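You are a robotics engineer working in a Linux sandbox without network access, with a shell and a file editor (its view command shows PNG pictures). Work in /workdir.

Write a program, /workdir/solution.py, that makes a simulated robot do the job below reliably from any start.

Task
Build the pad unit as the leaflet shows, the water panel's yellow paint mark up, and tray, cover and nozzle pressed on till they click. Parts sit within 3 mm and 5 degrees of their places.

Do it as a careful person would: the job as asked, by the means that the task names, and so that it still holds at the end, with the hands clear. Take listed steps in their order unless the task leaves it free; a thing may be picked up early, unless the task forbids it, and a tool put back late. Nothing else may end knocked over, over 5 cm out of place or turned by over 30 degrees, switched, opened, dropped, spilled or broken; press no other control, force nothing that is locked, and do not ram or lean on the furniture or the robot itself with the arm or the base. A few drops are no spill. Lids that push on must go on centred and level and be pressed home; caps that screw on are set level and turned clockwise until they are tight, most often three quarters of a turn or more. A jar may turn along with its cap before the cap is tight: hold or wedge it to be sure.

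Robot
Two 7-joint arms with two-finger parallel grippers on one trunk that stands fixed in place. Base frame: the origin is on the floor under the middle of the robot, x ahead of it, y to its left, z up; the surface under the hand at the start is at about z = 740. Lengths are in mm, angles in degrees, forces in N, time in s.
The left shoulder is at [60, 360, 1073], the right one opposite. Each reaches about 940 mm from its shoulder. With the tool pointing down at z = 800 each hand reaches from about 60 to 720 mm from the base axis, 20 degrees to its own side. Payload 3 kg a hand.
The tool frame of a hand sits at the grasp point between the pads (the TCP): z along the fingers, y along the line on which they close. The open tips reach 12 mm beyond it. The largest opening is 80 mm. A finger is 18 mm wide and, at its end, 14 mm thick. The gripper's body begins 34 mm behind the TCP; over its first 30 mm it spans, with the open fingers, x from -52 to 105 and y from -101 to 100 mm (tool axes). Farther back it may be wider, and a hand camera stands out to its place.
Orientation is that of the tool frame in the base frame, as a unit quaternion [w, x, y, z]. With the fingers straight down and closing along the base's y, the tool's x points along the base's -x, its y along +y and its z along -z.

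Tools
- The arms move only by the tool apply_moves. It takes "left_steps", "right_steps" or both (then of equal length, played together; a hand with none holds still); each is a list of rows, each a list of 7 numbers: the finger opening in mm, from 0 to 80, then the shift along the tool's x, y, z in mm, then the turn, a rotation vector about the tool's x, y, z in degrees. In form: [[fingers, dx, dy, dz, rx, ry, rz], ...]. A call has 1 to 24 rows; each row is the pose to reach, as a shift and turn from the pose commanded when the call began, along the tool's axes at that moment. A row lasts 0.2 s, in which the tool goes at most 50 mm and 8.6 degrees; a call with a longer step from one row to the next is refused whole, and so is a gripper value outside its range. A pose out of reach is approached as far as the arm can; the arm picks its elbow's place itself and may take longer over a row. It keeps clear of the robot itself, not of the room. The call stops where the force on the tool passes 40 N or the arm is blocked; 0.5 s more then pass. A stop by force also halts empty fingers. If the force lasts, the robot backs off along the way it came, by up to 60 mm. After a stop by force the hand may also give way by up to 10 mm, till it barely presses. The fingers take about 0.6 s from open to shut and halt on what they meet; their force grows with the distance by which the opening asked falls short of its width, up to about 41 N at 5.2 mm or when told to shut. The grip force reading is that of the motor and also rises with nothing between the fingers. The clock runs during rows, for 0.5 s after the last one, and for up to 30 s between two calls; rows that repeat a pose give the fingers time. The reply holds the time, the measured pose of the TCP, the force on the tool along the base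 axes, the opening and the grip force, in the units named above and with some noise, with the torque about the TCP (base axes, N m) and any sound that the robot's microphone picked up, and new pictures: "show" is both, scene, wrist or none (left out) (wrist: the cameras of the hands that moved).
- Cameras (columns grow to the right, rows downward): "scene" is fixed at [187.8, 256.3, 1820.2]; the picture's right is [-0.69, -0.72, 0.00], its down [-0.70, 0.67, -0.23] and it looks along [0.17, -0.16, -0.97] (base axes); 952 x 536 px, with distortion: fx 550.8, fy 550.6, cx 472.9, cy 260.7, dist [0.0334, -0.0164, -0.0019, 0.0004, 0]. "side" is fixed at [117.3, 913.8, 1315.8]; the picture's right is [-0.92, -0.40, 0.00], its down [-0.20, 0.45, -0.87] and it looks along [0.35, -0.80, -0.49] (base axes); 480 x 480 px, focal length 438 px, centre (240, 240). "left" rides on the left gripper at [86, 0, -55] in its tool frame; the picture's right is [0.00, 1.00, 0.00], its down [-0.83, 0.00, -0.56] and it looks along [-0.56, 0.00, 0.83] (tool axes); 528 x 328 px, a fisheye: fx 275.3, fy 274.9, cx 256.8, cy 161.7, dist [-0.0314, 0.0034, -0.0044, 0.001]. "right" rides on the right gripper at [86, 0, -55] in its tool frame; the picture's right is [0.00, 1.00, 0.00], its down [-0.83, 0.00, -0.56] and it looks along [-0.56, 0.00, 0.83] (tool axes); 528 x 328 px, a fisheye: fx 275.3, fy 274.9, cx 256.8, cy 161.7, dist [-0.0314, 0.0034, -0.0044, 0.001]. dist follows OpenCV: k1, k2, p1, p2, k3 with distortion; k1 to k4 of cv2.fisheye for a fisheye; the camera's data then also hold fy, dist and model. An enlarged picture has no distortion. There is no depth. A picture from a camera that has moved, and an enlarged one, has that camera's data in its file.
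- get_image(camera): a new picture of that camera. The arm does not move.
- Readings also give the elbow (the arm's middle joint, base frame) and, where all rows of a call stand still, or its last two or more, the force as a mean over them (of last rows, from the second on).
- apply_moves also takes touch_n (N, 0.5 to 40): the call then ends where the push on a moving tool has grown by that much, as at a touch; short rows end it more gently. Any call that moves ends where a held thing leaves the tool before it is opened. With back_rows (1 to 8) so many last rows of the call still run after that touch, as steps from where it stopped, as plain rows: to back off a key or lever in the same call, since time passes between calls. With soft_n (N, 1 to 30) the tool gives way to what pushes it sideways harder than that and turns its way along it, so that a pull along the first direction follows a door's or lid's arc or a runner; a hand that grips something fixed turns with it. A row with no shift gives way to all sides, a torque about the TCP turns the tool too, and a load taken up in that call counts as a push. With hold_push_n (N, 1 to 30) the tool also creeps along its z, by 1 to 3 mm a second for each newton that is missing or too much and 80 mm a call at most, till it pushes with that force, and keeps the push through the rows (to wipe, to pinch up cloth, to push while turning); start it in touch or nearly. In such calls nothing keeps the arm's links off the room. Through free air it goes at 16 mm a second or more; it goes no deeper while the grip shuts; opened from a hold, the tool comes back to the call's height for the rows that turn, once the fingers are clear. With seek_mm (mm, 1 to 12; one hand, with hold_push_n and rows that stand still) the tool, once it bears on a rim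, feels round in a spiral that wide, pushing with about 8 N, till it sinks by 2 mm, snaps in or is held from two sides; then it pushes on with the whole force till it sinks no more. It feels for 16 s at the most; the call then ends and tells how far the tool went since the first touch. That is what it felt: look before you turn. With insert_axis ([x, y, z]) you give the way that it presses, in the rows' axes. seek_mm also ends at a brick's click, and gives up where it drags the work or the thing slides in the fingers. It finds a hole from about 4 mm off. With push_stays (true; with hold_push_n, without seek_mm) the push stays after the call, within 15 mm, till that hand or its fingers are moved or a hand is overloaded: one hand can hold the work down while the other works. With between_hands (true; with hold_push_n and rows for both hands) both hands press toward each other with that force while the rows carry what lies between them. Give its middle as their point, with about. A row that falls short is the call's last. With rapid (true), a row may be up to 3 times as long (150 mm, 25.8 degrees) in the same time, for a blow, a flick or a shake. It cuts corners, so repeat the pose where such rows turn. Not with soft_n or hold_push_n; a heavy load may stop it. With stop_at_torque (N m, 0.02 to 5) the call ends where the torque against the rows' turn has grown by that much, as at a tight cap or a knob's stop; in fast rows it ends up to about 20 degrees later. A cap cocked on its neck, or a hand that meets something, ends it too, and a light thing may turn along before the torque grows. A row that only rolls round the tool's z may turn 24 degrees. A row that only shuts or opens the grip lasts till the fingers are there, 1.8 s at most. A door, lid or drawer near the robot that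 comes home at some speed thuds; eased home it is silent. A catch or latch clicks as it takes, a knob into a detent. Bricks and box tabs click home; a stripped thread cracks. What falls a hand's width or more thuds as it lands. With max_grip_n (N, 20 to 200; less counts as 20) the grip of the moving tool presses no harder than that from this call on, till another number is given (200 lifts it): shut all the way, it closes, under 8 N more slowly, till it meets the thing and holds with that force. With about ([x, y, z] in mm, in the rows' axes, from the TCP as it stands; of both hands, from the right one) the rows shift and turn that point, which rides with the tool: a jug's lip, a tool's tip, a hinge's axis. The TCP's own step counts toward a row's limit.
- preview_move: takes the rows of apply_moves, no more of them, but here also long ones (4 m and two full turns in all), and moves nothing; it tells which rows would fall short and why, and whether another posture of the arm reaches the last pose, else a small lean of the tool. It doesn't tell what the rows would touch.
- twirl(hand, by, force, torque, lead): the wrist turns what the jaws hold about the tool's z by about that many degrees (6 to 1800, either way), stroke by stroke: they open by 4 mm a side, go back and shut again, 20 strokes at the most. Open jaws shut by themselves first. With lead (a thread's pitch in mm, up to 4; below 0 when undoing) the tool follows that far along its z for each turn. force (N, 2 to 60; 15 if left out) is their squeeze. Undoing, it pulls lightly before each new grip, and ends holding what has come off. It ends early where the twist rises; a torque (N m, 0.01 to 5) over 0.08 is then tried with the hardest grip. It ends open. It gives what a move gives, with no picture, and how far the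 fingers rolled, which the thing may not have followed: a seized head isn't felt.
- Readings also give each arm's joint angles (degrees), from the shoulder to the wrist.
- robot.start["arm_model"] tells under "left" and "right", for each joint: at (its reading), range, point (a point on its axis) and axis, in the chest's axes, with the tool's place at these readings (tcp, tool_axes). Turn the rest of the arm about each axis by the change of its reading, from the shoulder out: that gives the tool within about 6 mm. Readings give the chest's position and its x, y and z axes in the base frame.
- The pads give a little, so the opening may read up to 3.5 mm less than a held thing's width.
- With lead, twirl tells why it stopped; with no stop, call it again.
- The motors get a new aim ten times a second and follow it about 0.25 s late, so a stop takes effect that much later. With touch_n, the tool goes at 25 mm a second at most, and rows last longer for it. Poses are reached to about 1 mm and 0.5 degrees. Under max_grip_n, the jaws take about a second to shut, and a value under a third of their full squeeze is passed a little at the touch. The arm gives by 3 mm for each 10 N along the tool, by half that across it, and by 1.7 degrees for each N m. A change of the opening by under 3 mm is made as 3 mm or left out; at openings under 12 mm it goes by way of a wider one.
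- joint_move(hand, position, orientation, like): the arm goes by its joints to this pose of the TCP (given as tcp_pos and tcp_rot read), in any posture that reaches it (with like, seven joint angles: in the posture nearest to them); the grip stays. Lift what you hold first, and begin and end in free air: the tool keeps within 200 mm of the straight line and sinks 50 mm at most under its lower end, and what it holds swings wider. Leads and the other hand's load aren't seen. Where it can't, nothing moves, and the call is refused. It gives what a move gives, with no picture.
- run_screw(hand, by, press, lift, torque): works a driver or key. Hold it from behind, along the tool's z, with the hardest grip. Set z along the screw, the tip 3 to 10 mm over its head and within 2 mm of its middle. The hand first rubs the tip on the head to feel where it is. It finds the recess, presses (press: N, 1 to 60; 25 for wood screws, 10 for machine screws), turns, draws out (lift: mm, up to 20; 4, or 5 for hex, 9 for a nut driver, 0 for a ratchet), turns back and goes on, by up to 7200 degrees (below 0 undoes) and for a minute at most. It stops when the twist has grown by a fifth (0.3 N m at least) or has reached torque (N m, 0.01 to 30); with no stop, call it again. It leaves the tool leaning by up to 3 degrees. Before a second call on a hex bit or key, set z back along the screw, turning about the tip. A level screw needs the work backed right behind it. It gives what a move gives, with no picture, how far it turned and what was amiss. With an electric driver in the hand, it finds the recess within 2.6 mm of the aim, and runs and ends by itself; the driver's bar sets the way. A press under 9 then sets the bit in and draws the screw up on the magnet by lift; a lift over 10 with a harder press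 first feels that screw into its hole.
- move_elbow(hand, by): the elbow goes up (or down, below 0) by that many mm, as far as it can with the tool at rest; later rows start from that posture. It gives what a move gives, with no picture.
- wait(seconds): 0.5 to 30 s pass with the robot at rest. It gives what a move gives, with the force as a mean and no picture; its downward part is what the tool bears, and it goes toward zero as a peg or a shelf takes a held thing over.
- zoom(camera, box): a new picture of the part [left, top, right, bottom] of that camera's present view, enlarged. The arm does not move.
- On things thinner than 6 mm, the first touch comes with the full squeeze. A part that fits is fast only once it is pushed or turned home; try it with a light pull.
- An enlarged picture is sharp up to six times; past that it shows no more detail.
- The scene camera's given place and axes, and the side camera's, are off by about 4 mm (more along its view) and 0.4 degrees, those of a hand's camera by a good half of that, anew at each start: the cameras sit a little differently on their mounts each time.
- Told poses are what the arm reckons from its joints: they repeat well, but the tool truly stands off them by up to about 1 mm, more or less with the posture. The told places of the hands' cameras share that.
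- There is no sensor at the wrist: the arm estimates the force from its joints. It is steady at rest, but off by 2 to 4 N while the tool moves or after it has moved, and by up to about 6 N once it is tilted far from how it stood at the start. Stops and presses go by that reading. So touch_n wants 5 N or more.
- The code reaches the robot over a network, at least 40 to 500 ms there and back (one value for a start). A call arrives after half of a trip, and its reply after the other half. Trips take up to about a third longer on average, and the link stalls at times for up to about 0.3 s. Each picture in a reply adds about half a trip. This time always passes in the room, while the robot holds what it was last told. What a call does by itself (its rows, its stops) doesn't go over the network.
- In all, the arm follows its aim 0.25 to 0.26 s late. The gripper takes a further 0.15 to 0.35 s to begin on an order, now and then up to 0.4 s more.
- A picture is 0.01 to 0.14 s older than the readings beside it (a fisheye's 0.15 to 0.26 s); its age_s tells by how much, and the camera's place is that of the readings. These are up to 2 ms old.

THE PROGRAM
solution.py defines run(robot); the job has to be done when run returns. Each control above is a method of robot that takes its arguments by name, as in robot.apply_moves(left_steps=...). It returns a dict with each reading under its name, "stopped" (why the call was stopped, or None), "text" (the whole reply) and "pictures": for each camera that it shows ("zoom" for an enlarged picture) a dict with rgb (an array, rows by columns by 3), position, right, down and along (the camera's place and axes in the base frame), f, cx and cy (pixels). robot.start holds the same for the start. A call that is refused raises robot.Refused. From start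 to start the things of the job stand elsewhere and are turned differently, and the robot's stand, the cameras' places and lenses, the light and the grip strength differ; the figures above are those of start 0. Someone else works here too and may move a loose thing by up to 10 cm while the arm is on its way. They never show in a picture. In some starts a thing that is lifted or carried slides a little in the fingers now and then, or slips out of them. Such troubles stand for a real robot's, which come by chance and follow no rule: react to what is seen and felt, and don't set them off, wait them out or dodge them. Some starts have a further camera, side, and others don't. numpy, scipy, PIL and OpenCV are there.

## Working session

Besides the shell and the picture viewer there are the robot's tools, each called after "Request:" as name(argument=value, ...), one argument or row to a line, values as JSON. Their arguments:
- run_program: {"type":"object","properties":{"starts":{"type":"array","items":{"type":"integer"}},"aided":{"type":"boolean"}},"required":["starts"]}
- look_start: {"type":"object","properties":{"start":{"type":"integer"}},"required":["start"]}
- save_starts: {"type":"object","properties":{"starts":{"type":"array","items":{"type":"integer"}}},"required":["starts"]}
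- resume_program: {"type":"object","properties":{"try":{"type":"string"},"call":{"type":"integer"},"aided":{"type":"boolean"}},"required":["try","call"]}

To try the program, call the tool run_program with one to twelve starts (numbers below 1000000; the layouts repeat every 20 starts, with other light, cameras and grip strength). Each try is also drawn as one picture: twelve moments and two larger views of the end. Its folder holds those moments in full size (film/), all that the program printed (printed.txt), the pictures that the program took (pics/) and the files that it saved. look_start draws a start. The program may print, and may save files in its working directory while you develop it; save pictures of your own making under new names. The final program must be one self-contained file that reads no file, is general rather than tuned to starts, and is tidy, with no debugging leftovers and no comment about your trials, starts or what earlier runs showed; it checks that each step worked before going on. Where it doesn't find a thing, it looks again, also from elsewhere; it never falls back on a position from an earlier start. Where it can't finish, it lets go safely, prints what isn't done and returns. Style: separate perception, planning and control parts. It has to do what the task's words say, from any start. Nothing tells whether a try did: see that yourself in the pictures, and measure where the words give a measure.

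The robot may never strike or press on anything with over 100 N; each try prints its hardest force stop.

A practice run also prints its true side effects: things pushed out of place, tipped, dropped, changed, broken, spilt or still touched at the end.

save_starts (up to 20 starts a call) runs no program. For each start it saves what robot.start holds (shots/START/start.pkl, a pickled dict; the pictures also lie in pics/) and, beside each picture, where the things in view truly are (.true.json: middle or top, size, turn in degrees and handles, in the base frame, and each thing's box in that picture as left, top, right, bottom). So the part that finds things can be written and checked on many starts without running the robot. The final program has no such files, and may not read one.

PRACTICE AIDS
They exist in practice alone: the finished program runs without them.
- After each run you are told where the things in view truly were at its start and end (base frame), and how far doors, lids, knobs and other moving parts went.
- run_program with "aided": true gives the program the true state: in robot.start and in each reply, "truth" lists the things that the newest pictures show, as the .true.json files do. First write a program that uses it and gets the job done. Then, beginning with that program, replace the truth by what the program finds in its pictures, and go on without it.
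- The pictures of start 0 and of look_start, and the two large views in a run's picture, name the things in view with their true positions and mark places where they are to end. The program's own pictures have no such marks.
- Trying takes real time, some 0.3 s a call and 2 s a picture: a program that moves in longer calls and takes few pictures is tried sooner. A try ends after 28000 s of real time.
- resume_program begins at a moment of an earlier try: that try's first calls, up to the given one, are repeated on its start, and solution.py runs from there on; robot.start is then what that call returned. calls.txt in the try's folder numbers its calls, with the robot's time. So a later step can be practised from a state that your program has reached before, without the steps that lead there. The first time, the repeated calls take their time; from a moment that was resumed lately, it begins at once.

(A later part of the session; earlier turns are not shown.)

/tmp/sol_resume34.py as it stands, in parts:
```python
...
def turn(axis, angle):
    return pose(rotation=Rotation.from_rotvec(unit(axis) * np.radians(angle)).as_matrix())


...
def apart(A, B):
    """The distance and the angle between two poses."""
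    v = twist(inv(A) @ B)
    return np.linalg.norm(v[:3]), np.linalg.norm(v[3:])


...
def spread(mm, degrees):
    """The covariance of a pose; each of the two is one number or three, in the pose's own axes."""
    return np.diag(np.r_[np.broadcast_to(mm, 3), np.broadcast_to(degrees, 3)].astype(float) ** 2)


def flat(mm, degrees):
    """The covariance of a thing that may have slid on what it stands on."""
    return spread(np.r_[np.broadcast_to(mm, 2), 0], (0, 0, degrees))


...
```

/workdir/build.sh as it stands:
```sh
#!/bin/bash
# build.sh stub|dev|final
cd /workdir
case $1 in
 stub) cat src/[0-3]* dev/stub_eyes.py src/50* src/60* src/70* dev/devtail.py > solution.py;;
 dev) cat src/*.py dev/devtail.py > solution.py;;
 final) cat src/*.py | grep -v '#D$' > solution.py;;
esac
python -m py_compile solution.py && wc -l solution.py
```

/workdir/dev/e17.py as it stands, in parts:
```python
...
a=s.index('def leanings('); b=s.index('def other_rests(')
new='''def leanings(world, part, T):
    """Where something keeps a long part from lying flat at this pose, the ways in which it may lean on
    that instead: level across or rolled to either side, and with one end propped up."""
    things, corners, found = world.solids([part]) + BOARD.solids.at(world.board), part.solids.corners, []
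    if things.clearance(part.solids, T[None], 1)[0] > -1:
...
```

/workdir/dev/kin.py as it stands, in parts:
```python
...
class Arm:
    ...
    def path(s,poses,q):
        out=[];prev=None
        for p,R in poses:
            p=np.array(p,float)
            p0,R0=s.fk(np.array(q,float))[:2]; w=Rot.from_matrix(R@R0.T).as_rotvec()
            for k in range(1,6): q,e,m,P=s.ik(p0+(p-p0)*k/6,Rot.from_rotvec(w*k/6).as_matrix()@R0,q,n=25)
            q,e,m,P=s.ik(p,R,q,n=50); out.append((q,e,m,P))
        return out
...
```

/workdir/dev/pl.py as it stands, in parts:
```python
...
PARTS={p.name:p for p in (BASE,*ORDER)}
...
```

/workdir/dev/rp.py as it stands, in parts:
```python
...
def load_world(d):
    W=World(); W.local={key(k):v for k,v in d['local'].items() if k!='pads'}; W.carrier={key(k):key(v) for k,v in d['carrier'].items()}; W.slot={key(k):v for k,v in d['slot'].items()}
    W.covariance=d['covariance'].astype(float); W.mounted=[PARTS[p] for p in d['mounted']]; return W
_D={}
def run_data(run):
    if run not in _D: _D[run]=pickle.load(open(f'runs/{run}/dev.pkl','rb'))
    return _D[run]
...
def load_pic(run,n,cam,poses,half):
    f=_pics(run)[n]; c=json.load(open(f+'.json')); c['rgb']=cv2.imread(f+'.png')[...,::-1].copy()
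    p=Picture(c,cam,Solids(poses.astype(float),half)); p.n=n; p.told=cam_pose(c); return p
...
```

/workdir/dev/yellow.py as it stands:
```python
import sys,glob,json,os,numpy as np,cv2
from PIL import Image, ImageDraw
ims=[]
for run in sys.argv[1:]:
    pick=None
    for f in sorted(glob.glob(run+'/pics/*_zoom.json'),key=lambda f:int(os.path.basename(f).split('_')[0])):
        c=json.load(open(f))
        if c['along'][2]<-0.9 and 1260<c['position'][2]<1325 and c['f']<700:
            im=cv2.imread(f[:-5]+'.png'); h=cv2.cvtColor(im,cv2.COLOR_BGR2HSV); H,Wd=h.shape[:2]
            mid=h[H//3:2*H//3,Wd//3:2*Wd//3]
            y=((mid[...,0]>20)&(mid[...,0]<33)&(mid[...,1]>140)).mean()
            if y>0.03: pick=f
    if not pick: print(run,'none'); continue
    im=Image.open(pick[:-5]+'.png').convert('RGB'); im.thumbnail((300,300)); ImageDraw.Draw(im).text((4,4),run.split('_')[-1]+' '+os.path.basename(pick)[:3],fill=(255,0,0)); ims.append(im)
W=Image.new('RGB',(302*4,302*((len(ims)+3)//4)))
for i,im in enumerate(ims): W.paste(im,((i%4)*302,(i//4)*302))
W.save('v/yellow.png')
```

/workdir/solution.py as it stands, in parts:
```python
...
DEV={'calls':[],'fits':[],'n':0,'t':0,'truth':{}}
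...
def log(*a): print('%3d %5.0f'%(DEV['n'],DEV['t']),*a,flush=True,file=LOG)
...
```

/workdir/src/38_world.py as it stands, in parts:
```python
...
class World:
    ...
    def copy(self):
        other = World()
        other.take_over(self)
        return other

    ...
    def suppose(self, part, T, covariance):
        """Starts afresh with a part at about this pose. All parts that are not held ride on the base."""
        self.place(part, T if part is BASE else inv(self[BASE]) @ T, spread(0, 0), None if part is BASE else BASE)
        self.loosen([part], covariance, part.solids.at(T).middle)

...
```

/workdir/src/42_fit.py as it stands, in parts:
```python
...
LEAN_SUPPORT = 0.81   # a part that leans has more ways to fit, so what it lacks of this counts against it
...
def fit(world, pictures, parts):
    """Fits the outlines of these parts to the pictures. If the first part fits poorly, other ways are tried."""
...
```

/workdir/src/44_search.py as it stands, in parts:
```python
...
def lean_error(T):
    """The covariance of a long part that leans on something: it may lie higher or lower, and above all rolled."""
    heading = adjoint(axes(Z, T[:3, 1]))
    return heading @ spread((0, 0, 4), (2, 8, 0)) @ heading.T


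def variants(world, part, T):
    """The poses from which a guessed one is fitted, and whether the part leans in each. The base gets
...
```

View /workdir/v/m.png

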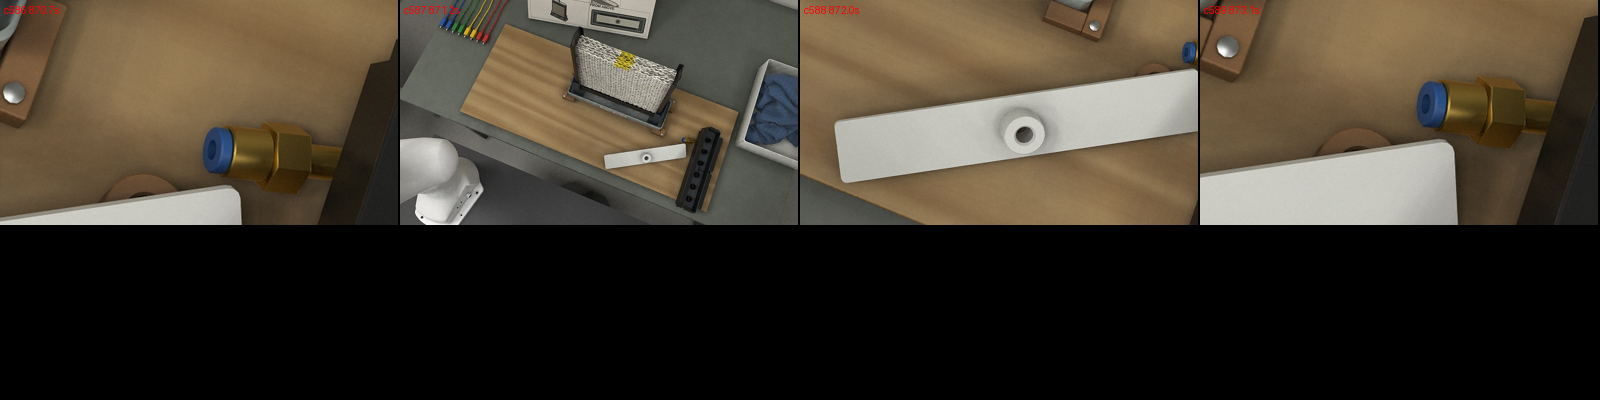

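```bash
cd /workdir && cat > /tmp/t_reg.py <<'E'
exec(open('/workdir/dev/rp.py').read())
import re,collections
REST_ERROR=spread(0.3,0.15)
n=trig=0
for d in sorted(glob.glob('runs/0[345]*_start*')):
    run=d[5:]
    if not os.path.exists(d+'/dev.pkl') or int(run[:3])<36 or int(run[:3])>57: continue
    try: F=run_data(run)['fits']
    except Exception: continue
    groups=collections.defaultdict(list); last=None; g=0
    for i,f in enumerate(F):
        if f['tag']=='identify' and f['parts'][0] in('tray','cover'):
            k=(f['parts'][0],f['pics'][0][1])
            if k!=last: g+=1
            last=k; groups[g].append(i)
        else: last=None
    for g,idx in groups.items():
        part=PARTS[F[idx[0]]['parts'][0]]; flat_best=max(F[i]['support'][part.name] for i in idx); best=(0,); seen=set()
        for i in idx:
            if F[i]['pics'][0][0] in seen: continue
            seen.add(F[i]['pics'][0][0]); n+=1
            W=load_world(F[i]['prior']); V=[T for T,l in variants(W,part,W[part]) if l]
            if not V: continue
            trig+=1
            try: pics=[load_pic(run,*p) for p in F[i]['pics']]
            except Exception: continue
            for T in V:
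                tr=W.copy(); tr.suppose(part,T,flat(7,2.6)+lean_error(T)); r=fit(tr,pics,[part]); s=r.support[part]
                best=max(best,(s-3*max(0,LEAN_SUPPORT-s),s,i,r.world[part].tolist()))
        if best[0]>=0.5:
            j=max(idx,key=lambda i:F[i]['support'][part.name]); P=load_world(F[j]['post'])[part]
            print(run,part.name,F[j]['pics'][0][1],'flat %.2f lean %.2f (%.2f)'%(flat_best,*best[:2]),'apart',np.round(min(apart(np.array(best[3]),P),apart(np.array(best[3])@turn(Z,180),P),key=lambda a:a[1])),flush=True)
    _D.clear()
print(n,trig)
E
export OMP_NUM_THREADS=1; timeout 560 python /tmp/t_reg.py
```

```text
036_start90 tray left flat 0.74 lean 0.72 (0.79) apart [12. 17.]
039_start90 tray left flat 0.75 lean 0.58 (0.75) apart [10. 17.]
039_start90 tray scene flat 0.63 lean 0.89 (0.89) apart [4. 3.]
039_start90 tray scene flat 0.69 lean 0.86 (0.86) apart [ 51. 179.]
039_start90 tray scene flat 0.81 lean 0.82 (0.82) apart [24. 13.]
040_start90 tray scene flat 0.70 lean 0.84 (0.84) apart [ 33. 107.]
046_start153 cover scene flat 0.88 lean 0.87 (0.87) apart [2. 1.]
054_start171 tray scene flat 0.74 lean 0.87 (0.87) apart [ 5. 11.]
055_start146 cover scene flat 0.84 lean 0.82 (0.82) apart [8. 1.]
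281 31
```

```bash
cd /workdir && ./build.sh final && python dev/unused.py; awk 'length>120' solution.py | head; python -m py_compile solution.py && echo ok; grep -c "#D\|DEV\|dev_\| log(" solution.py; wc solution.py; tail -30 solution.py
```

```text
2653 solution.py
undefined set()
ok
0
  2653  16221 136429 solution.py
                if trouble:
                    self.recover(trouble)
                return step(*arguments)
            except MISHAPS as new_trouble:
                trouble = new_trouble
                print(f"Trouble: {trouble}.")
                self.knocks += isinstance(trouble, Knock)
                if self.knocks >= MOST_KNOCKS:
                    break
        raise trouble

    def run(self):
        try:
            self.persist(self.get_ready)
            for part in ORDER:
                self.corrections, self.link.clicked = 0, False
                self.persist(self.mount, part)
        except MISHAPS:
            print("Not mounted:", ", ".join(part.name for part in ORDER if part not in self.world.mounted))
            for step in (self.get_clear, self.put_back):
                with suppress(*MISHAPS):
                    step()
        else:
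            print("The pad unit is built.")
        with suppress(*MISHAPS):
            self.persist(self.park_both)


def run(robot):
    Job(robot).run()
```

```bash
cd /workdir && cp solution.py /tmp/solution_final_063.py && rm -rf /tmp/src_bak_ctx16 && cp -r src /tmp/src_bak_ctx16 && echo saved
```

```text
saved
```

Request:
run_program(
  starts=[193,194,195,196,197,198,199,200,201,202,203,204],
)

```text
start 193: the program ran to its end; ended at 752 s after 555 calls; force stops 0; side effects: none; picture: runs/063_start193/film.png
truly, at the start (base frame, mm): drain strainer middle [321.0, -253.0, 764.0], turned 105.0 degrees; short pad frame middle [429.0, 307.0, 780.0], turned -90.0 degrees; small water panel middle [430.0, -330.0, 878.0], turned -36.0 degrees; black water tray middle [326.0, -59.0, 777.0], turned -71.0 degrees; splash cover middle [455.0, 307.0, 765.0], turned 0.0 degrees; feed nozzle middle [460.0, -272.0, 762.0], turned 175.0 degrees; pad leaflet middle [788.0, 201.0, 873.0], turned -79.0 degrees; drain base middle [490.0, -15.0, 804.0], turned -90.0 degrees; blue work t-shirt middle [658.0, -508.0, 788.0], its own corners (two of the hem, then the upper outer ends) [[649.0, -415.0, 749.0], [677.0, -518.0, 746.0], [528.0, -427.0, 756.0], [717.0, -439.0, 745.0]], the middle of its top edge [626.0, -617.0, 749.0], 12% lying open; white laundry tote middle [635.0, -516.0, 777.0], turned -180.0 degrees; pad kit board middle [430.0, 30.0, 761.0], turned -90.0 degrees
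truly, at the end (base frame, mm): drain strainer middle [490.0, -14.0, 770.0], turned 102.0 degrees; short pad frame middle [490.0, -13.0, 933.0], turned -90.0 degrees; small water panel middle [489.0, -13.0, 938.0], turned 90.0 degrees; black water tray middle [490.0, -13.0, 1065.0], turned -90.0 degrees; splash cover middle [490.0, -13.0, 1096.0], turned -90.0 degrees; feed nozzle middle [491.0, -13.0, 1117.0], turned 91.0 degrees
Trouble: the panel did not sit well.
Trouble: the nozzle has slid to the fingertips.
The pad unit is built.

start 194: the program ran to its end; ended at 702 s after 579 calls; force stops 0; side effects: none; picture: runs/063_start194/film.png
truly, at the start (base frame, mm): drain strainer middle [501.0, -175.0, 764.0], turned 177.0 degrees; short pad frame middle [529.0, 307.0, 780.0], turned -90.0 degrees; small water panel middle [530.0, -330.0, 878.0], turned -33.0 degrees; black water tray middle [414.0, -68.0, 777.0], turned -85.0 degrees; splash cover middle [555.0, 307.0, 765.0], turned 0.0 degrees; feed nozzle middle [574.0, -202.0, 762.0], turned -98.0 degrees; drain base middle [590.0, -15.0, 804.0], turned -90.0 degrees; pad leaflet middle [909.0, 163.0, 873.0], turned -95.0 degrees; pad kit board middle [530.0, 30.0, 761.0], turned -90.0 degrees
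truly, at the end (base frame, mm): drain strainer middle [590.0, -15.0, 770.0], turned -156.0 degrees; short pad frame middle [590.0, -14.0, 933.0], turned -90.0 degrees; small water panel middle [590.0, -14.0, 938.0], turned -90.0 degrees; black water tray middle [590.0, -14.0, 1065.0], turned -90.0 degrees; splash cover middle [590.0, -14.0, 1096.0], turned -90.0 degrees; feed nozzle middle [590.0, -14.0, 1117.0], turned 90.0 degrees
Trouble: the strainer has not gone down to its seat.
Trouble: the strainer has not gone down to its seat.
Trouble: the strainer has not gone down to its seat.
Trouble: the cover slipped out of the fingers.
The pad unit is built.

start 195: the program ran to its end; ended at 830 s after 484 calls; force stops 0; side effects: none; picture: runs/063_start195/film.png
truly, at the start (base frame, mm): drain strainer middle [408.0, -252.0, 764.0], turned -25.0 degrees; short pad frame middle [529.0, 257.0, 780.0], turned -90.0 degrees; small water panel middle [530.0, -380.0, 878.0], turned -32.0 degrees; black water tray middle [430.0, -65.0, 777.0], turned -90.0 degrees; splash cover middle [555.0, 257.0, 765.0], turned 0.0 degrees; feed nozzle middle [580.0, -328.0, 762.0], turned -147.0 degrees; drain base middle [590.0, -65.0, 804.0], turned -90.0 degrees; pad kit board middle [530.0, -20.0, 761.0], turned -90.0 degrees; pad leaflet middle [900.0, 159.0, 873.0], turned -84.0 degrees; red plug middle [624.0, 438.0, 747.0], turned -90.0 degrees; red plug middle [624.0, 462.0, 747.0], turned -90.0 degrees
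truly, at the end (base frame, mm): drain strainer middle [591.0, -65.0, 770.0], turned 16.0 degrees; short pad frame middle [590.0, -64.0, 933.0], turned -90.0 degrees; small water panel middle [590.0, -64.0, 938.0], turned -90.0 degrees; black water tray middle [590.0, -64.0, 1065.0], turned -90.0 degrees; splash cover middle [590.0, -64.0, 1096.0], turned -90.0 degrees; feed nozzle middle [590.0, -63.0, 1117.0], turned 31.0 degrees
Trouble: the nozzle slipped out of the fingers.
The pad unit is built.

start 196: the program ran to its end; ended at 1246 s after 934 calls; force stops 0; side effects: pad nozzle on the floor; picture: runs/063_start196/film.png
truly, at the start (base frame, mm): drain strainer middle [364.0, -120.0, 764.0], turned 161.0 degrees; short pad frame middle [429.0, 407.0, 780.0], turned -90.0 degrees; small water panel middle [430.0, -230.0, 878.0], turned -32.0 degrees; black water tray middle [330.0, 85.0, 777.0], turned -90.0 degrees; splash cover middle [455.0, 407.0, 765.0], turned 0.0 degrees; feed nozzle middle [457.0, -180.0, 762.0], turned 69.0 degrees; pad leaflet middle [766.0, 297.0, 873.0], turned -99.0 degrees; drain base middle [490.0, 85.0, 804.0], turned -90.0 degrees; blue work t-shirt middle [658.0, -408.0, 788.0], its own corners (two of the hem, then the upper outer ends) [[649.0, -315.0, 749.0], [677.0, -418.0, 746.0], [528.0, -327.0, 756.0], [717.0, -339.0, 745.0]], the middle of its top edge [626.0, -517.0, 749.0], 12% lying open; pad kit board middle [430.0, 130.0, 761.0], turned -90.0 degrees; white laundry tote middle [635.0, -416.0, 777.0], turned -180.0 degrees
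truly, at the end (base frame, mm): drain strainer middle [489.0, 86.0, 770.0], turned -161.0 degrees; short pad frame middle [490.0, 85.0, 933.0], turned -90.0 degrees; small water panel middle [489.0, 85.0, 938.0], turned 91.0 degrees; black water tray middle [490.0, 85.0, 1065.0], turned -89.0 degrees; splash cover middle [490.0, 85.0, 1096.0], turned -89.0 degrees; feed nozzle middle [382.0, 249.0, 10.0], turned 27.0 degrees
Trouble: the cover slipped out of the fingers.
Trouble: the nozzle slipped out of the fingers.
Trouble: the nozzle was not found.
Trouble: the nozzle was not found.
Trouble: the nozzle was not found.
Trouble: the nozzle was not found.
Trouble: the nozzle was not found.
Trouble: the nozzle was not found.
Trouble: the nozzle was not found.
Trouble: the nozzle was not found.
Trouble: the nozzle was not found.
Not mounted: nozzle

start 197: the program ran to its end; ended at 651 s after 453 calls; force stops 0; side effects: none; picture: runs/063_start197/film.png
truly, at the start (base frame, mm): drain strainer middle [496.0, -321.0, 764.0], turned -108.0 degrees; short pad frame middle [579.0, 207.0, 780.0], turned -90.0 degrees; small water panel middle [580.0, -430.0, 878.0], turned -32.0 degrees; black water tray middle [475.0, -92.0, 777.0], turned -122.0 degrees; splash cover middle [605.0, 207.0, 765.0], turned 0.0 degrees; feed nozzle middle [617.0, -379.0, 762.0], turned -120.0 degrees; drain base middle [640.0, -115.0, 804.0], turned -90.0 degrees; pad kit board middle [580.0, -70.0, 761.0], turned -90.0 degrees; pad leaflet middle [901.0, 147.0, 873.0], turned -89.0 degrees
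truly, at the end (base frame, mm): drain strainer middle [639.0, -115.0, 770.0], turned -50.0 degrees; short pad frame middle [640.0, -116.0, 933.0], turned -90.0 degrees; small water panel middle [639.0, -117.0, 938.0], turned -90.0 degrees; black water tray middle [640.0, -116.0, 1065.0], turned -90.0 degrees; splash cover middle [640.0, -116.0, 1096.0], turned -90.0 degrees; feed nozzle middle [640.0, -116.0, 1117.0], turned 151.0 degrees
Trouble: the nozzle slipped out of the fingers.
The pad unit is built.

start 198: the program ran to its end; ended at 535 s after 425 calls; force stops 0; side effects: none; picture: runs/063_start198/film.png
truly, at the start (base frame, mm): drain strainer middle [484.0, -157.0, 764.0], turned -58.0 degrees; short pad frame middle [529.0, 357.0, 780.0], turned -90.0 degrees; small water panel middle [530.0, -280.0, 878.0], turned -31.0 degrees; black water tray middle [430.0, 35.0, 777.0], turned -90.0 degrees; splash cover middle [555.0, 357.0, 765.0], turned 0.0 degrees; feed nozzle middle [494.0, 8.0, 762.0], turned -71.0 degrees; drain base middle [590.0, 35.0, 804.0], turned -90.0 degrees; pad kit board middle [530.0, 80.0, 761.0], turned -90.0 degrees; pad leaflet middle [887.0, 173.0, 873.0], turned -73.0 degrees; blue work t-shirt middle [758.0, -458.0, 788.0], its own corners (two of the hem, then the upper outer ends) [[749.0, -365.0, 749.0], [777.0, -469.0, 746.0], [628.0, -378.0, 756.0], [817.0, -389.0, 745.0]], the middle of its top edge [725.0, -567.0, 749.0], 12% lying open
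truly, at the end (base frame, mm): drain strainer middle [590.0, 36.0, 770.0], turned -4.0 degrees; short pad frame middle [590.0, 36.0, 933.0], turned -90.0 degrees; small water panel middle [589.0, 35.0, 938.0], turned -89.0 degrees; black water tray middle [590.0, 36.0, 1065.0], turned -89.0 degrees; splash cover middle [590.0, 36.0, 1096.0], turned -90.0 degrees; feed nozzle middle [590.0, 36.0, 1117.0], turned 90.0 degrees
The pad unit is built.

start 199: the program ran to its end; ended at 632 s after 437 calls; force stops 0; side effects: none; picture: runs/063_start199/film.png
truly, at the start (base frame, mm): drain strainer middle [359.0, -186.0, 764.0], turned 89.0 degrees; short pad frame middle [429.0, 307.0, 780.0], turned -90.0 degrees; small water panel middle [430.0, -330.0, 878.0], turned -59.0 degrees; black water tray middle [306.0, 0.0, 777.0], turned -68.0 degrees; splash cover middle [455.0, 307.0, 765.0], turned 0.0 degrees; feed nozzle middle [311.0, -198.0, 762.0], turned 95.0 degrees; blue work t-shirt middle [658.0, -508.0, 788.0], its own corners (two of the hem, then the upper outer ends) [[649.0, -415.0, 749.0], [677.0, -518.0, 746.0], [528.0, -427.0, 756.0], [717.0, -439.0, 745.0]], the middle of its top edge [626.0, -617.0, 749.0], 12% lying open; white laundry tote middle [635.0, -516.0, 777.0], turned -180.0 degrees; pad leaflet middle [808.0, 156.0, 873.0], turned -97.0 degrees; drain base middle [490.0, -15.0, 804.0], turned -90.0 degrees; pad kit board middle [430.0, 30.0, 761.0], turned -90.0 degrees
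truly, at the end (base frame, mm): drain strainer middle [490.0, -13.0, 770.0], turned 77.0 degrees; short pad frame middle [491.0, -15.0, 933.0], turned -90.0 degrees; small water panel middle [490.0, -14.0, 938.0], turned 90.0 degrees; black water tray middle [491.0, -15.0, 1065.0], turned -90.0 degrees; splash cover middle [491.0, -15.0, 1096.0], turned -90.0 degrees; feed nozzle middle [491.0, -15.0, 1117.0], turned 90.0 degrees
The pad unit is built.

start 200: the program ran to its end; ended at 592 s after 438 calls; force stops 0; side effects: none; picture: runs/063_start200/film.png
truly, at the start (base frame, mm): drain strainer middle [353.0, -117.0, 764.0], turned -45.0 degrees; short pad frame middle [429.0, 407.0, 780.0], turned -90.0 degrees; small water panel middle [430.0, -230.0, 878.0], turned -30.0 degrees; black water tray middle [323.0, 119.0, 777.0], turned 72.0 degrees; splash cover middle [455.0, 407.0, 765.0], turned 0.0 degrees; feed nozzle middle [475.0, -164.0, 762.0], turned -156.0 degrees; pad leaflet middle [794.0, 247.0, 873.0], turned -97.0 degrees; blue work t-shirt middle [658.0, -408.0, 788.0], its own corners (two of the hem, then the upper outer ends) [[649.0, -315.0, 749.0], [677.0, -419.0, 746.0], [528.0, -328.0, 756.0], [717.0, -339.0, 745.0]], the middle of its top edge [625.0, -517.0, 749.0], 12% lying open; drain base middle [490.0, 85.0, 804.0], turned -90.0 degrees; white laundry tote middle [635.0, -416.0, 777.0], turned -180.0 degrees
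truly, at the end (base frame, mm): drain strainer middle [490.0, 86.0, 770.0], turned -20.0 degrees; short pad frame middle [490.0, 86.0, 933.0], turned -90.0 degrees; small water panel middle [489.0, 87.0, 938.0], turned 90.0 degrees; black water tray middle [490.0, 86.0, 1065.0], turned -90.0 degrees; splash cover middle [490.0, 86.0, 1096.0], turned -90.0 degrees; feed nozzle middle [490.0, 87.0, 1117.0], turned 91.0 degrees
The pad unit is built.

start 201: the program ran to its end; ended at 574 s after 454 calls; force stops 0; side effects: none; picture: runs/063_start201/film.png
truly, at the start (base frame, mm): drain strainer middle [398.0, -201.0, 764.0], turned -165.0 degrees; short pad frame middle [529.0, 357.0, 780.0], turned -90.0 degrees; small water panel middle [530.0, -280.0, 878.0], turned -35.0 degrees; black water tray middle [474.0, -12.0, 777.0], turned -97.0 degrees; splash cover middle [555.0, 357.0, 765.0], turned 0.0 degrees; feed nozzle middle [471.0, -180.0, 762.0], turned -66.0 degrees; blue work t-shirt middle [758.0, -458.0, 788.0], its own corners (two of the hem, then the upper outer ends) [[749.0, -365.0, 749.0], [777.0, -469.0, 746.0], [628.0, -378.0, 756.0], [817.0, -389.0, 745.0]], the middle of its top edge [725.0, -567.0, 749.0], 12% lying open; white laundry tote middle [735.0, -466.0, 777.0], turned -180.0 degrees; pad leaflet middle [868.0, 298.0, 873.0], turned -85.0 degrees; drain base middle [590.0, 35.0, 804.0], turned -90.0 degrees; pad kit board middle [530.0, 80.0, 761.0], turned -90.0 degrees
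truly, at the end (base frame, mm): drain strainer middle [589.0, 35.0, 770.0], turned -153.0 degrees; short pad frame middle [590.0, 35.0, 933.0], turned -90.0 degrees; small water panel middle [590.0, 35.0, 938.0], turned -90.0 degrees; black water tray middle [590.0, 35.0, 1065.0], turned -90.0 degrees; splash cover middle [590.0, 35.0, 1096.0], turned -90.0 degrees; feed nozzle middle [591.0, 35.0, 1117.0], turned 90.0 degrees
The pad unit is built.

start 202: the program ran to its end; ended at 638 s after 465 calls; force stops 0; side effects: none; picture: runs/063_start202/film.png
truly, at the start (base frame, mm): drain strainer middle [486.0, -315.0, 764.0], turned 78.0 degrees; short pad frame middle [579.0, 207.0, 780.0], turned -90.0 degrees; small water panel middle [580.0, -430.0, 878.0], turned -37.0 degrees; black water tray middle [448.0, -145.0, 777.0], turned -85.0 degrees; splash cover middle [605.0, 207.0, 765.0], turned 0.0 degrees; feed nozzle middle [565.0, -12.0, 762.0], turned 179.0 degrees; drain base middle [640.0, -115.0, 804.0], turned -90.0 degrees; pad kit board middle [580.0, -70.0, 761.0], turned -90.0 degrees
truly, at the end (base frame, mm): drain strainer middle [640.0, -115.0, 770.0], turned 138.0 degrees; short pad frame middle [639.0, -114.0, 933.0], turned -90.0 degrees; small water panel middle [640.0, -115.0, 938.0], turned -90.0 degrees; black water tray middle [639.0, -114.0, 1065.0], turned -90.0 degrees; splash cover middle [639.0, -114.0, 1096.0], turned -90.0 degrees; feed nozzle middle [639.0, -114.0, 1117.0], turned 90.0 degrees
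The pad unit is built.

start 203: the program ran to its end; ended at 625 s after 487 calls; force stops 0; side effects: none; picture: runs/063_start203/film.png
truly, at the start (base frame, mm): drain strainer middle [491.0, -212.0, 764.0], turned -103.0 degrees; short pad frame middle [529.0, 357.0, 780.0], turned -90.0 degrees; small water panel middle [530.0, -280.0, 878.0], turned -32.0 degrees; black water tray middle [430.0, 35.0, 777.0], turned -90.0 degrees; splash cover middle [555.0, 357.0, 765.0], turned 0.0 degrees; feed nozzle middle [513.0, -92.0, 762.0], turned -69.0 degrees; pad leaflet middle [861.0, 260.0, 873.0], turned -80.0 degrees; blue work t-shirt middle [758.0, -458.0, 788.0], its own corners (two of the hem, then the upper outer ends) [[749.0, -365.0, 749.0], [777.0, -469.0, 746.0], [628.0, -378.0, 756.0], [817.0, -389.0, 745.0]], the middle of its top edge [725.0, -567.0, 749.0], 12% lying open; drain base middle [590.0, 35.0, 804.0], turned -90.0 degrees; white laundry tote middle [735.0, -466.0, 777.0], turned -180.0 degrees; pad kit board middle [530.0, 80.0, 761.0], turned -90.0 degrees; red plug middle [624.0, 538.0, 747.0], turned -90.0 degrees; red plug middle [624.0, 562.0, 747.0], turned -90.0 degrees
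truly, at the end (base frame, mm): drain strainer middle [590.0, 36.0, 770.0], turned -158.0 degrees; short pad frame middle [590.0, 36.0, 933.0], turned -90.0 degrees; small water panel middle [591.0, 36.0, 938.0], turned -90.0 degrees; black water tray middle [590.0, 36.0, 1065.0], turned -90.0 degrees; splash cover middle [590.0, 36.0, 1096.0], turned -90.0 degrees; feed nozzle middle [590.0, 36.0, 1117.0], turned 90.0 degrees
Trouble: the panel did not sit well.
The pad unit is built.

start 204: the program ran to its end; ended at 1014 s after 547 calls; force stops 0; side effects: none; picture: runs/063_start204/film.png
truly, at the start (base frame, mm): drain strainer middle [528.0, -350.0, 764.0], turned 52.0 degrees; short pad frame middle [480.0, 207.0, 780.0], turned -90.0 degrees; small water panel middle [480.0, -430.0, 878.0], turned -28.0 degrees; black water tray middle [378.0, -150.0, 777.0], turned 97.0 degrees; splash cover middle [505.0, 207.0, 765.0], turned 0.0 degrees; feed nozzle middle [466.0, -132.0, 762.0], turned 87.0 degrees; drain base middle [540.0, -115.0, 804.0], turned -90.0 degrees; pad kit board middle [480.0, -70.0, 761.0], turned -90.0 degrees; blue work t-shirt middle [708.0, -608.0, 788.0], its own corners (two of the hem, then the upper outer ends) [[699.0, -515.0, 749.0], [727.0, -619.0, 746.0], [578.0, -528.0, 756.0], [767.0, -539.0, 745.0]], the middle of its top edge [675.0, -717.0, 749.0], 12% lying open; white laundry tote middle [685.0, -616.0, 777.0], turned -180.0 degrees; pad leaflet middle [837.0, 97.0, 873.0], turned -86.0 degrees; red plug middle [574.0, 388.0, 747.0], turned -90.0 degrees
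truly, at the end (base frame, mm): drain strainer middle [541.0, -114.0, 770.0], turned 101.0 degrees; short pad frame middle [541.0, -115.0, 933.0], turned -90.0 degrees; small water panel middle [541.0, -114.0, 938.0], turned -90.0 degrees; black water tray middle [541.0, -115.0, 1065.0], turned -90.0 degrees; splash cover middle [541.0, -115.0, 1096.0], turned -90.0 degrees; feed nozzle middle [541.0, -115.0, 1117.0], turned 90.0 degrees
Trouble: the nozzle has rolled in the fingers.
The pad unit is built.
```

```bash
cd /workdir && export OMP_NUM_THREADS=1 && python dev/yellow.py runs/063_start* ; ls runs/063_start196; cat runs/063_start196/printed.txt | head -30; ls runs/063_start196/pics | wc -l
```

```text
calls.txt
film
film.png
pics
printed.txt
solution.py
Trouble: the cover slipped out of the fingers.
Trouble: the nozzle slipped out of the fingers.
Trouble: the nozzle was not found.
Trouble: the nozzle was not found.
Trouble: the nozzle was not found.
Trouble: the nozzle was not found.
Trouble: the nozzle was not found.
Trouble: the nozzle was not found.
Trouble: the nozzle was not found.
Trouble: the nozzle was not found.
Trouble: the nozzle was not found.
Not mounted: nozzle
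760
```

View /workdir/v/yellow.png

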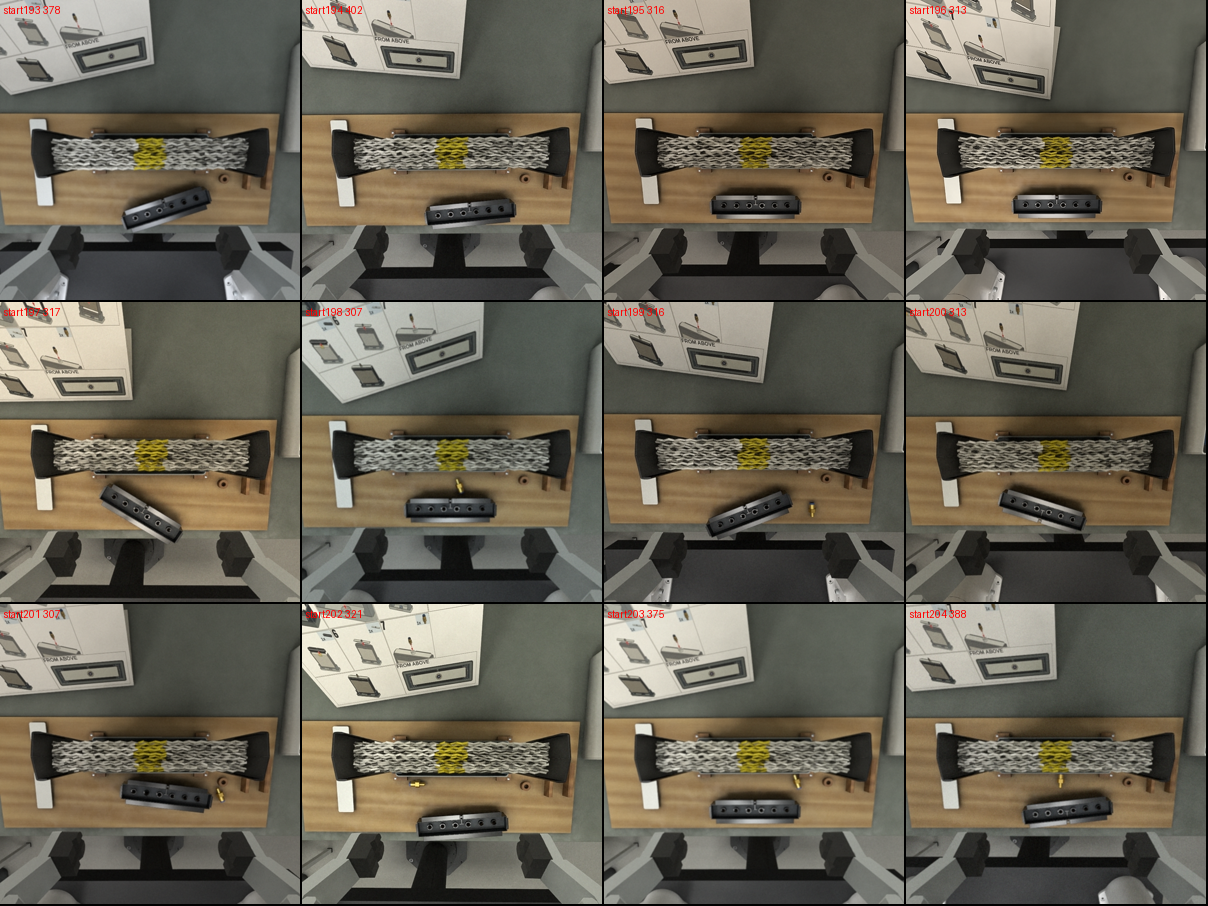

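View /workdir/runs/063_start196/film.png

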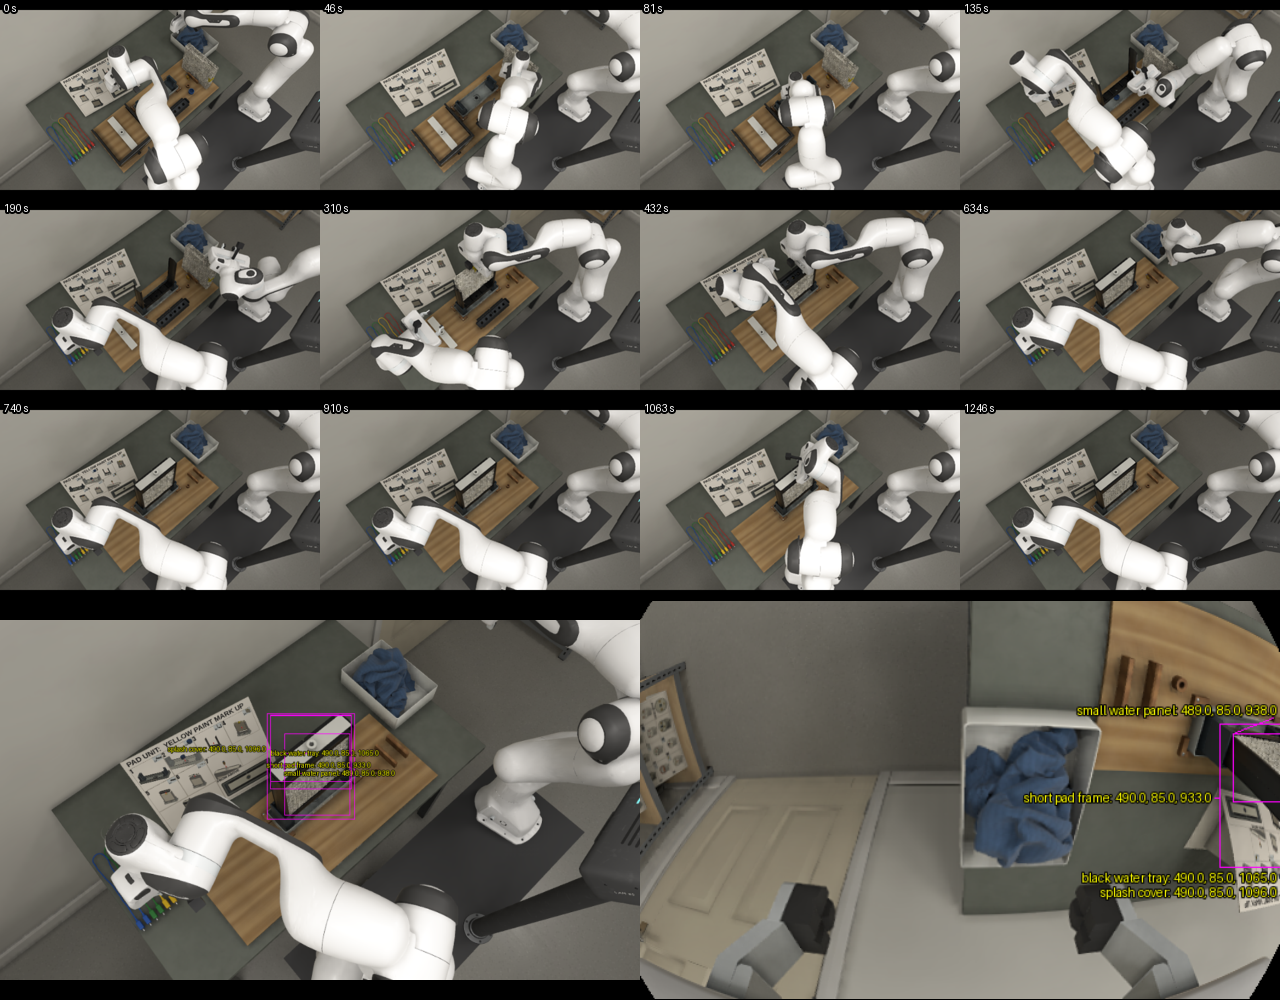

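```bash
cd /workdir && grep -n "" runs/063_start196/calls.txt | awk -F'[: ]+' '1' | sed -n 1,3p | cut -c1-250; grep -n -i "slip\|left the\|leaves\|thud" runs/063_start196/calls.txt | cut -c1-260 | head; awk 'NR>=455 && NR<=520' runs/063_start196/calls.txt | cut -c1-160
```

```text
1:1 1.6 s apply_moves
2:2 3.3 s apply_moves
3:3 5.3 s joint_move
455 612.9 s zoom
456 613.2 s zoom
457 613.4 s zoom
458 616.7 s joint_move
459 618.4 s joint_move
460 620.1 s apply_moves
461 622.0 s joint_move
462 623.7 s joint_move
463 624.9 s wait
464 625.0 s zoom
465 633.7 s joint_move
466 635.2 s joint_move
467 636.3 s joint_move
468 637.5 s wait
469 637.6 s zoom
470 639.5 s apply_moves
471 641.4 s apply_moves
472 644.4 s apply_moves
473 645.9 s apply_moves
474 647.5 s apply_moves
475 649.0 s apply_moves
476 651.5 s apply_moves
477 652.6 s wait
478 652.8 s zoom
479 654.7 s joint_move
480 656.4 s joint_move
481 658.0 s joint_move
482 659.2 s wait
483 659.4 s zoom
484 662.9 s apply_moves
485 665.6 s apply_moves
486 667.2 s apply_moves
487 669.7 s apply_moves
488 670.9 s wait
489 671.0 s zoom
490 673.0 s apply_moves
491 674.8 s joint_move
492 676.6 s joint_move
493 677.7 s wait
494 677.9 s zoom
495 679.9 s apply_moves
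496 681.8 s apply_moves
497 684.9 s apply_moves
498 686.0 s wait
499 686.2 s zoom
500 688.0 s apply_moves
501 690.2 s apply_moves
502 691.7 s apply_moves
503 693.6 s apply_moves
504 695.3 s apply_moves
505 697.8 s apply_moves
506 701.0 s joint_move
507 702.6 s joint_move
508 704.4 s joint_move
509 706.4 s joint_move
510 708.3 s apply_moves
511 709.5 s wait
512 709.6 s zoom
513 712.6 s joint_move
514 714.6 s joint_move
515 716.1 s joint_move
516 717.3 s wait
517 717.4 s zoom
518 719.9 s joint_move
519 722.0 s joint_move
520 724.0 s joint_move
```

```bash
cd /workdir && wc -l src/*.py && grep -n "^class \|^def \|    def " src/50_planning.py src/60_control.py src/70_job.py
```

```text
    37 src/00_head.py
   168 src/10_geometry.py
   107 src/25_robot.py
    69 src/28_outline.py
   104 src/29_shapes.py
   189 src/30_kit.py
   171 src/38_world.py
   325 src/42_fit.py
   164 src/44_search.py
   277 src/46_eyes.py
   341 src/50_planning.py
   204 src/60_control.py
   538 src/70_job.py
  2694 total
src/50_planning.py:17:class Plan:
src/50_planning.py:26:def cheapest(plans):
src/50_planning.py:30:def threading(part, grasp):
src/50_planning.py:46:def righting(part, T):
src/50_planning.py:59:def perches(part, T):
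src/50_planning.py:67:class Planner:
src/50_planning.py:70:    def __init__(self, world, hands):
src/50_planning.py:75:    def obstacles(self, hand, without=(), other_arm=True):
src/50_planning.py:86:    def other(self, hand):
src/50_planning.py:90:    def link_clearance(arm, q, obstacles):
src/50_planning.py:95:    def clearance(self, arm, q, moving, obstacles):
src/50_planning.py:99:    def postures(arm, tools):
src/50_planning.py:106:    def strokes(self, arm, starts, ends, openings, obstacles):
src/50_planning.py:115:        def weigh(which, start):
src/50_planning.py:133:    def grasp_costs(self, hand, grasps, places, obstacles, lift=None):
src/50_planning.py:148:    def equal_turns(self, part):
src/50_planning.py:153:    def seats(self, part):
src/50_planning.py:159:    def transfer(self, part, grasps, hands, targets, lift):
src/50_planning.py:178:    def reach(self, part, place, grasps, hands, onward=None):
src/50_planning.py:192:    def has_room(self, part, place, gap):
src/50_planning.py:198:    def handling(self, part, place):
src/50_planning.py:205:    def slide(self, part):
src/50_planning.py:220:    def meeting(self, hand):
src/50_planning.py:239:    def free_places(self, part):
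src/50_planning.py:260:    def viewpoints(self, hand, target, distances, elevations, judge, keep_clear=Solids()):
src/50_planning.py:281:    def way_out(self, hand):
src/50_planning.py:296:    def route(self, hand, goal, shunned=()):
src/50_planning.py:304:        def free(a, b):
src/60_control.py:11:class Link:
src/60_control.py:14:    def __init__(self, robot, world):
src/60_control.py:21:    def call(self, name, **arguments):
src/60_control.py:33:    def _take_in(self, reply):
src/60_control.py:48:class Hand:
src/60_control.py:51:    def __init__(self, link, world, name):
src/60_control.py:58:    def _reading(self, name):
src/60_control.py:62:    def told(self):
src/60_control.py:66:    def pose(self):
src/60_control.py:70:    def aim(self):
src/60_control.py:75:    def held(self):
src/60_control.py:80:    def joints(self):
src/60_control.py:84:    def width(self):
src/60_control.py:88:    def pushing(self):
src/60_control.py:91:    def tool_solids(self):
src/60_control.py:96:    def solids(self, bulk=0.0):
src/60_control.py:101:    def _move(self, name, commands, **arguments):
src/60_control.py:119:    def _rows(self, openings, commands, **options):
src/60_control.py:123:    def play(self, poses, **options):
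src/60_control.py:137:    def _leg(self, q):
src/60_control.py:148:    def follow(self, route):
src/60_control.py:163:    def line(self, target, pace=0.3):
src/60_control.py:170:    def feel(self, targets, force, step=4.0):
src/60_control.py:179:    def set_fingers(self, opening):
src/60_control.py:184:    def grip(self, part, grasp):
src/60_control.py:198:    def release(self):
src/70_job.py:14:class Job:
src/70_job.py:15:    def __init__(self, robot):
src/70_job.py:30:    def holder(self):
src/70_job.py:35:    def go(self, hand, posture):
src/70_job.py:47:    def travel(self, hand, tool, near=None):
src/70_job.py:55:    def travel_to_any(self, hand, postures):
src/70_job.py:63:    def withdraw(self, hand):
src/70_job.py:68:    def park(self, hand):
src/70_job.py:72:    def park_both(self):
src/70_job.py:79:    def lookouts(self):
src/70_job.py:91:    def get_ready(self):
src/70_job.py:105:    def search(self, wanted):
src/70_job.py:118:    def stays_put(self, hand, part, tolerance):
src/70_job.py:134:    def approach(self, hand, tool, opening):
src/70_job.py:140:    def get_to(self, part, plan):
src/70_job.py:157:    def lay_hold(self, part, plan):
src/70_job.py:165:    def pick(self, part, plan, errand=False):
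src/70_job.py:177:    def check_hold(self, hand):
src/70_job.py:183:    def let_go(self, hand):
src/70_job.py:187:    def put_down(self, hand, place, near=None):
src/70_job.py:196:    def pass_on(self, hand, plan):
src/70_job.py:209:    def find_anew(self, part):
src/70_job.py:213:    def make_room(self, part):
src/70_job.py:228:    def tip_upright(self, part, plan):
src/70_job.py:235:    def turn_over(self, part, plan):
src/70_job.py:249:    def set_upright(self, part):
src/70_job.py:260:    def take(self, part):
src/70_job.py:286:    def holding(self, hand, height, deviation=pose()):
src/70_job.py:292:    def post_watch(self, hand, height):
src/70_job.py:305:    def watch(self, hand):
src/70_job.py:311:    def line_up(self, hand, height):
src/70_job.py:322:    def thread(self, hand):
src/70_job.py:332:    def hand_over(self, hand):
src/70_job.py:339:    def is_down(self, part):
src/70_job.py:344:    def lower(self, hand):
src/70_job.py:359:    def insert(self):
src/70_job.py:386:    def look_over(self, part):
src/70_job.py:399:    def gauge_panel(self):
src/70_job.py:410:    def sits_well(self, part):
src/70_job.py:416:    def press_home(self, part):
src/70_job.py:430:    def take_again(self, part):
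src/70_job.py:438:    def mount(self, part):
src/70_job.py:458:    def get_clear(self):
src/70_job.py:475:    def put_back(self):
src/70_job.py:485:    def recover(self, trouble):
src/70_job.py:502:    def persist(self, step, *arguments):
src/70_job.py:520:    def run(self):
src/70_job.py:537:def run(robot):
```

```bash
cd /workdir && awk 'NR>=395 && NR<=458' runs/063_start196/calls.txt | cut -c1-160 | paste - - ; ls runs/063_start196/pics | grep png | awk -F_ '$1>=405 && $1<=460' | tr '\n' ' '
```

```text
395 534.0 s apply_moves	396 535.5 s apply_moves
397 537.9 s apply_moves	398 539.1 s wait
399 539.2 s zoom	400 541.3 s joint_move
401 542.4 s wait	402 542.6 s zoom
403 545.9 s apply_moves	404 548.4 s apply_moves
405 550.0 s apply_moves	406 552.5 s apply_moves
407 553.7 s wait	408 553.8 s zoom
409 556.0 s apply_moves	410 558.0 s joint_move
411 559.1 s wait	412 559.2 s zoom
413 561.2 s apply_moves	414 563.1 s apply_moves
415 566.1 s apply_moves	416 567.3 s wait
417 567.5 s zoom	418 569.2 s apply_moves
419 571.6 s apply_moves	420 573.1 s apply_moves
421 575.6 s apply_moves	422 576.7 s wait
423 576.9 s zoom	424 578.8 s joint_move
425 580.5 s joint_move	426 582.3 s joint_move
427 583.4 s wait	428 583.6 s zoom
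429 583.8 s zoom	430 584.0 s zoom
431 587.7 s joint_move	432 589.3 s joint_move
433 590.5 s wait	434 590.6 s zoom
435 590.8 s zoom	436 591.1 s zoom
437 591.3 s zoom	438 591.6 s zoom
439 595.9 s apply_moves	440 597.0 s wait
441 597.2 s zoom	442 597.4 s zoom
443 597.6 s zoom	444 597.9 s zoom
445 598.1 s zoom	446 598.4 s zoom
447 602.9 s apply_moves	448 606.7 s apply_moves
449 608.4 s apply_moves	450 610.9 s apply_moves
451 612.0 s wait	452 612.2 s zoom
453 612.4 s zoom	454 612.7 s zoom
455 612.9 s zoom	456 613.2 s zoom
457 613.4 s zoom	458 616.7 s joint_move
407_zoom.png 415_zoom.png 416_zoom.png 421_zoom.png 422_zoom.png 429_zoom.png 430_zoom.png 433_zoom.png 438_zoom.png 445_zoom.png 448_zoom.png 454_zoom.png 458_zoom.png 
```

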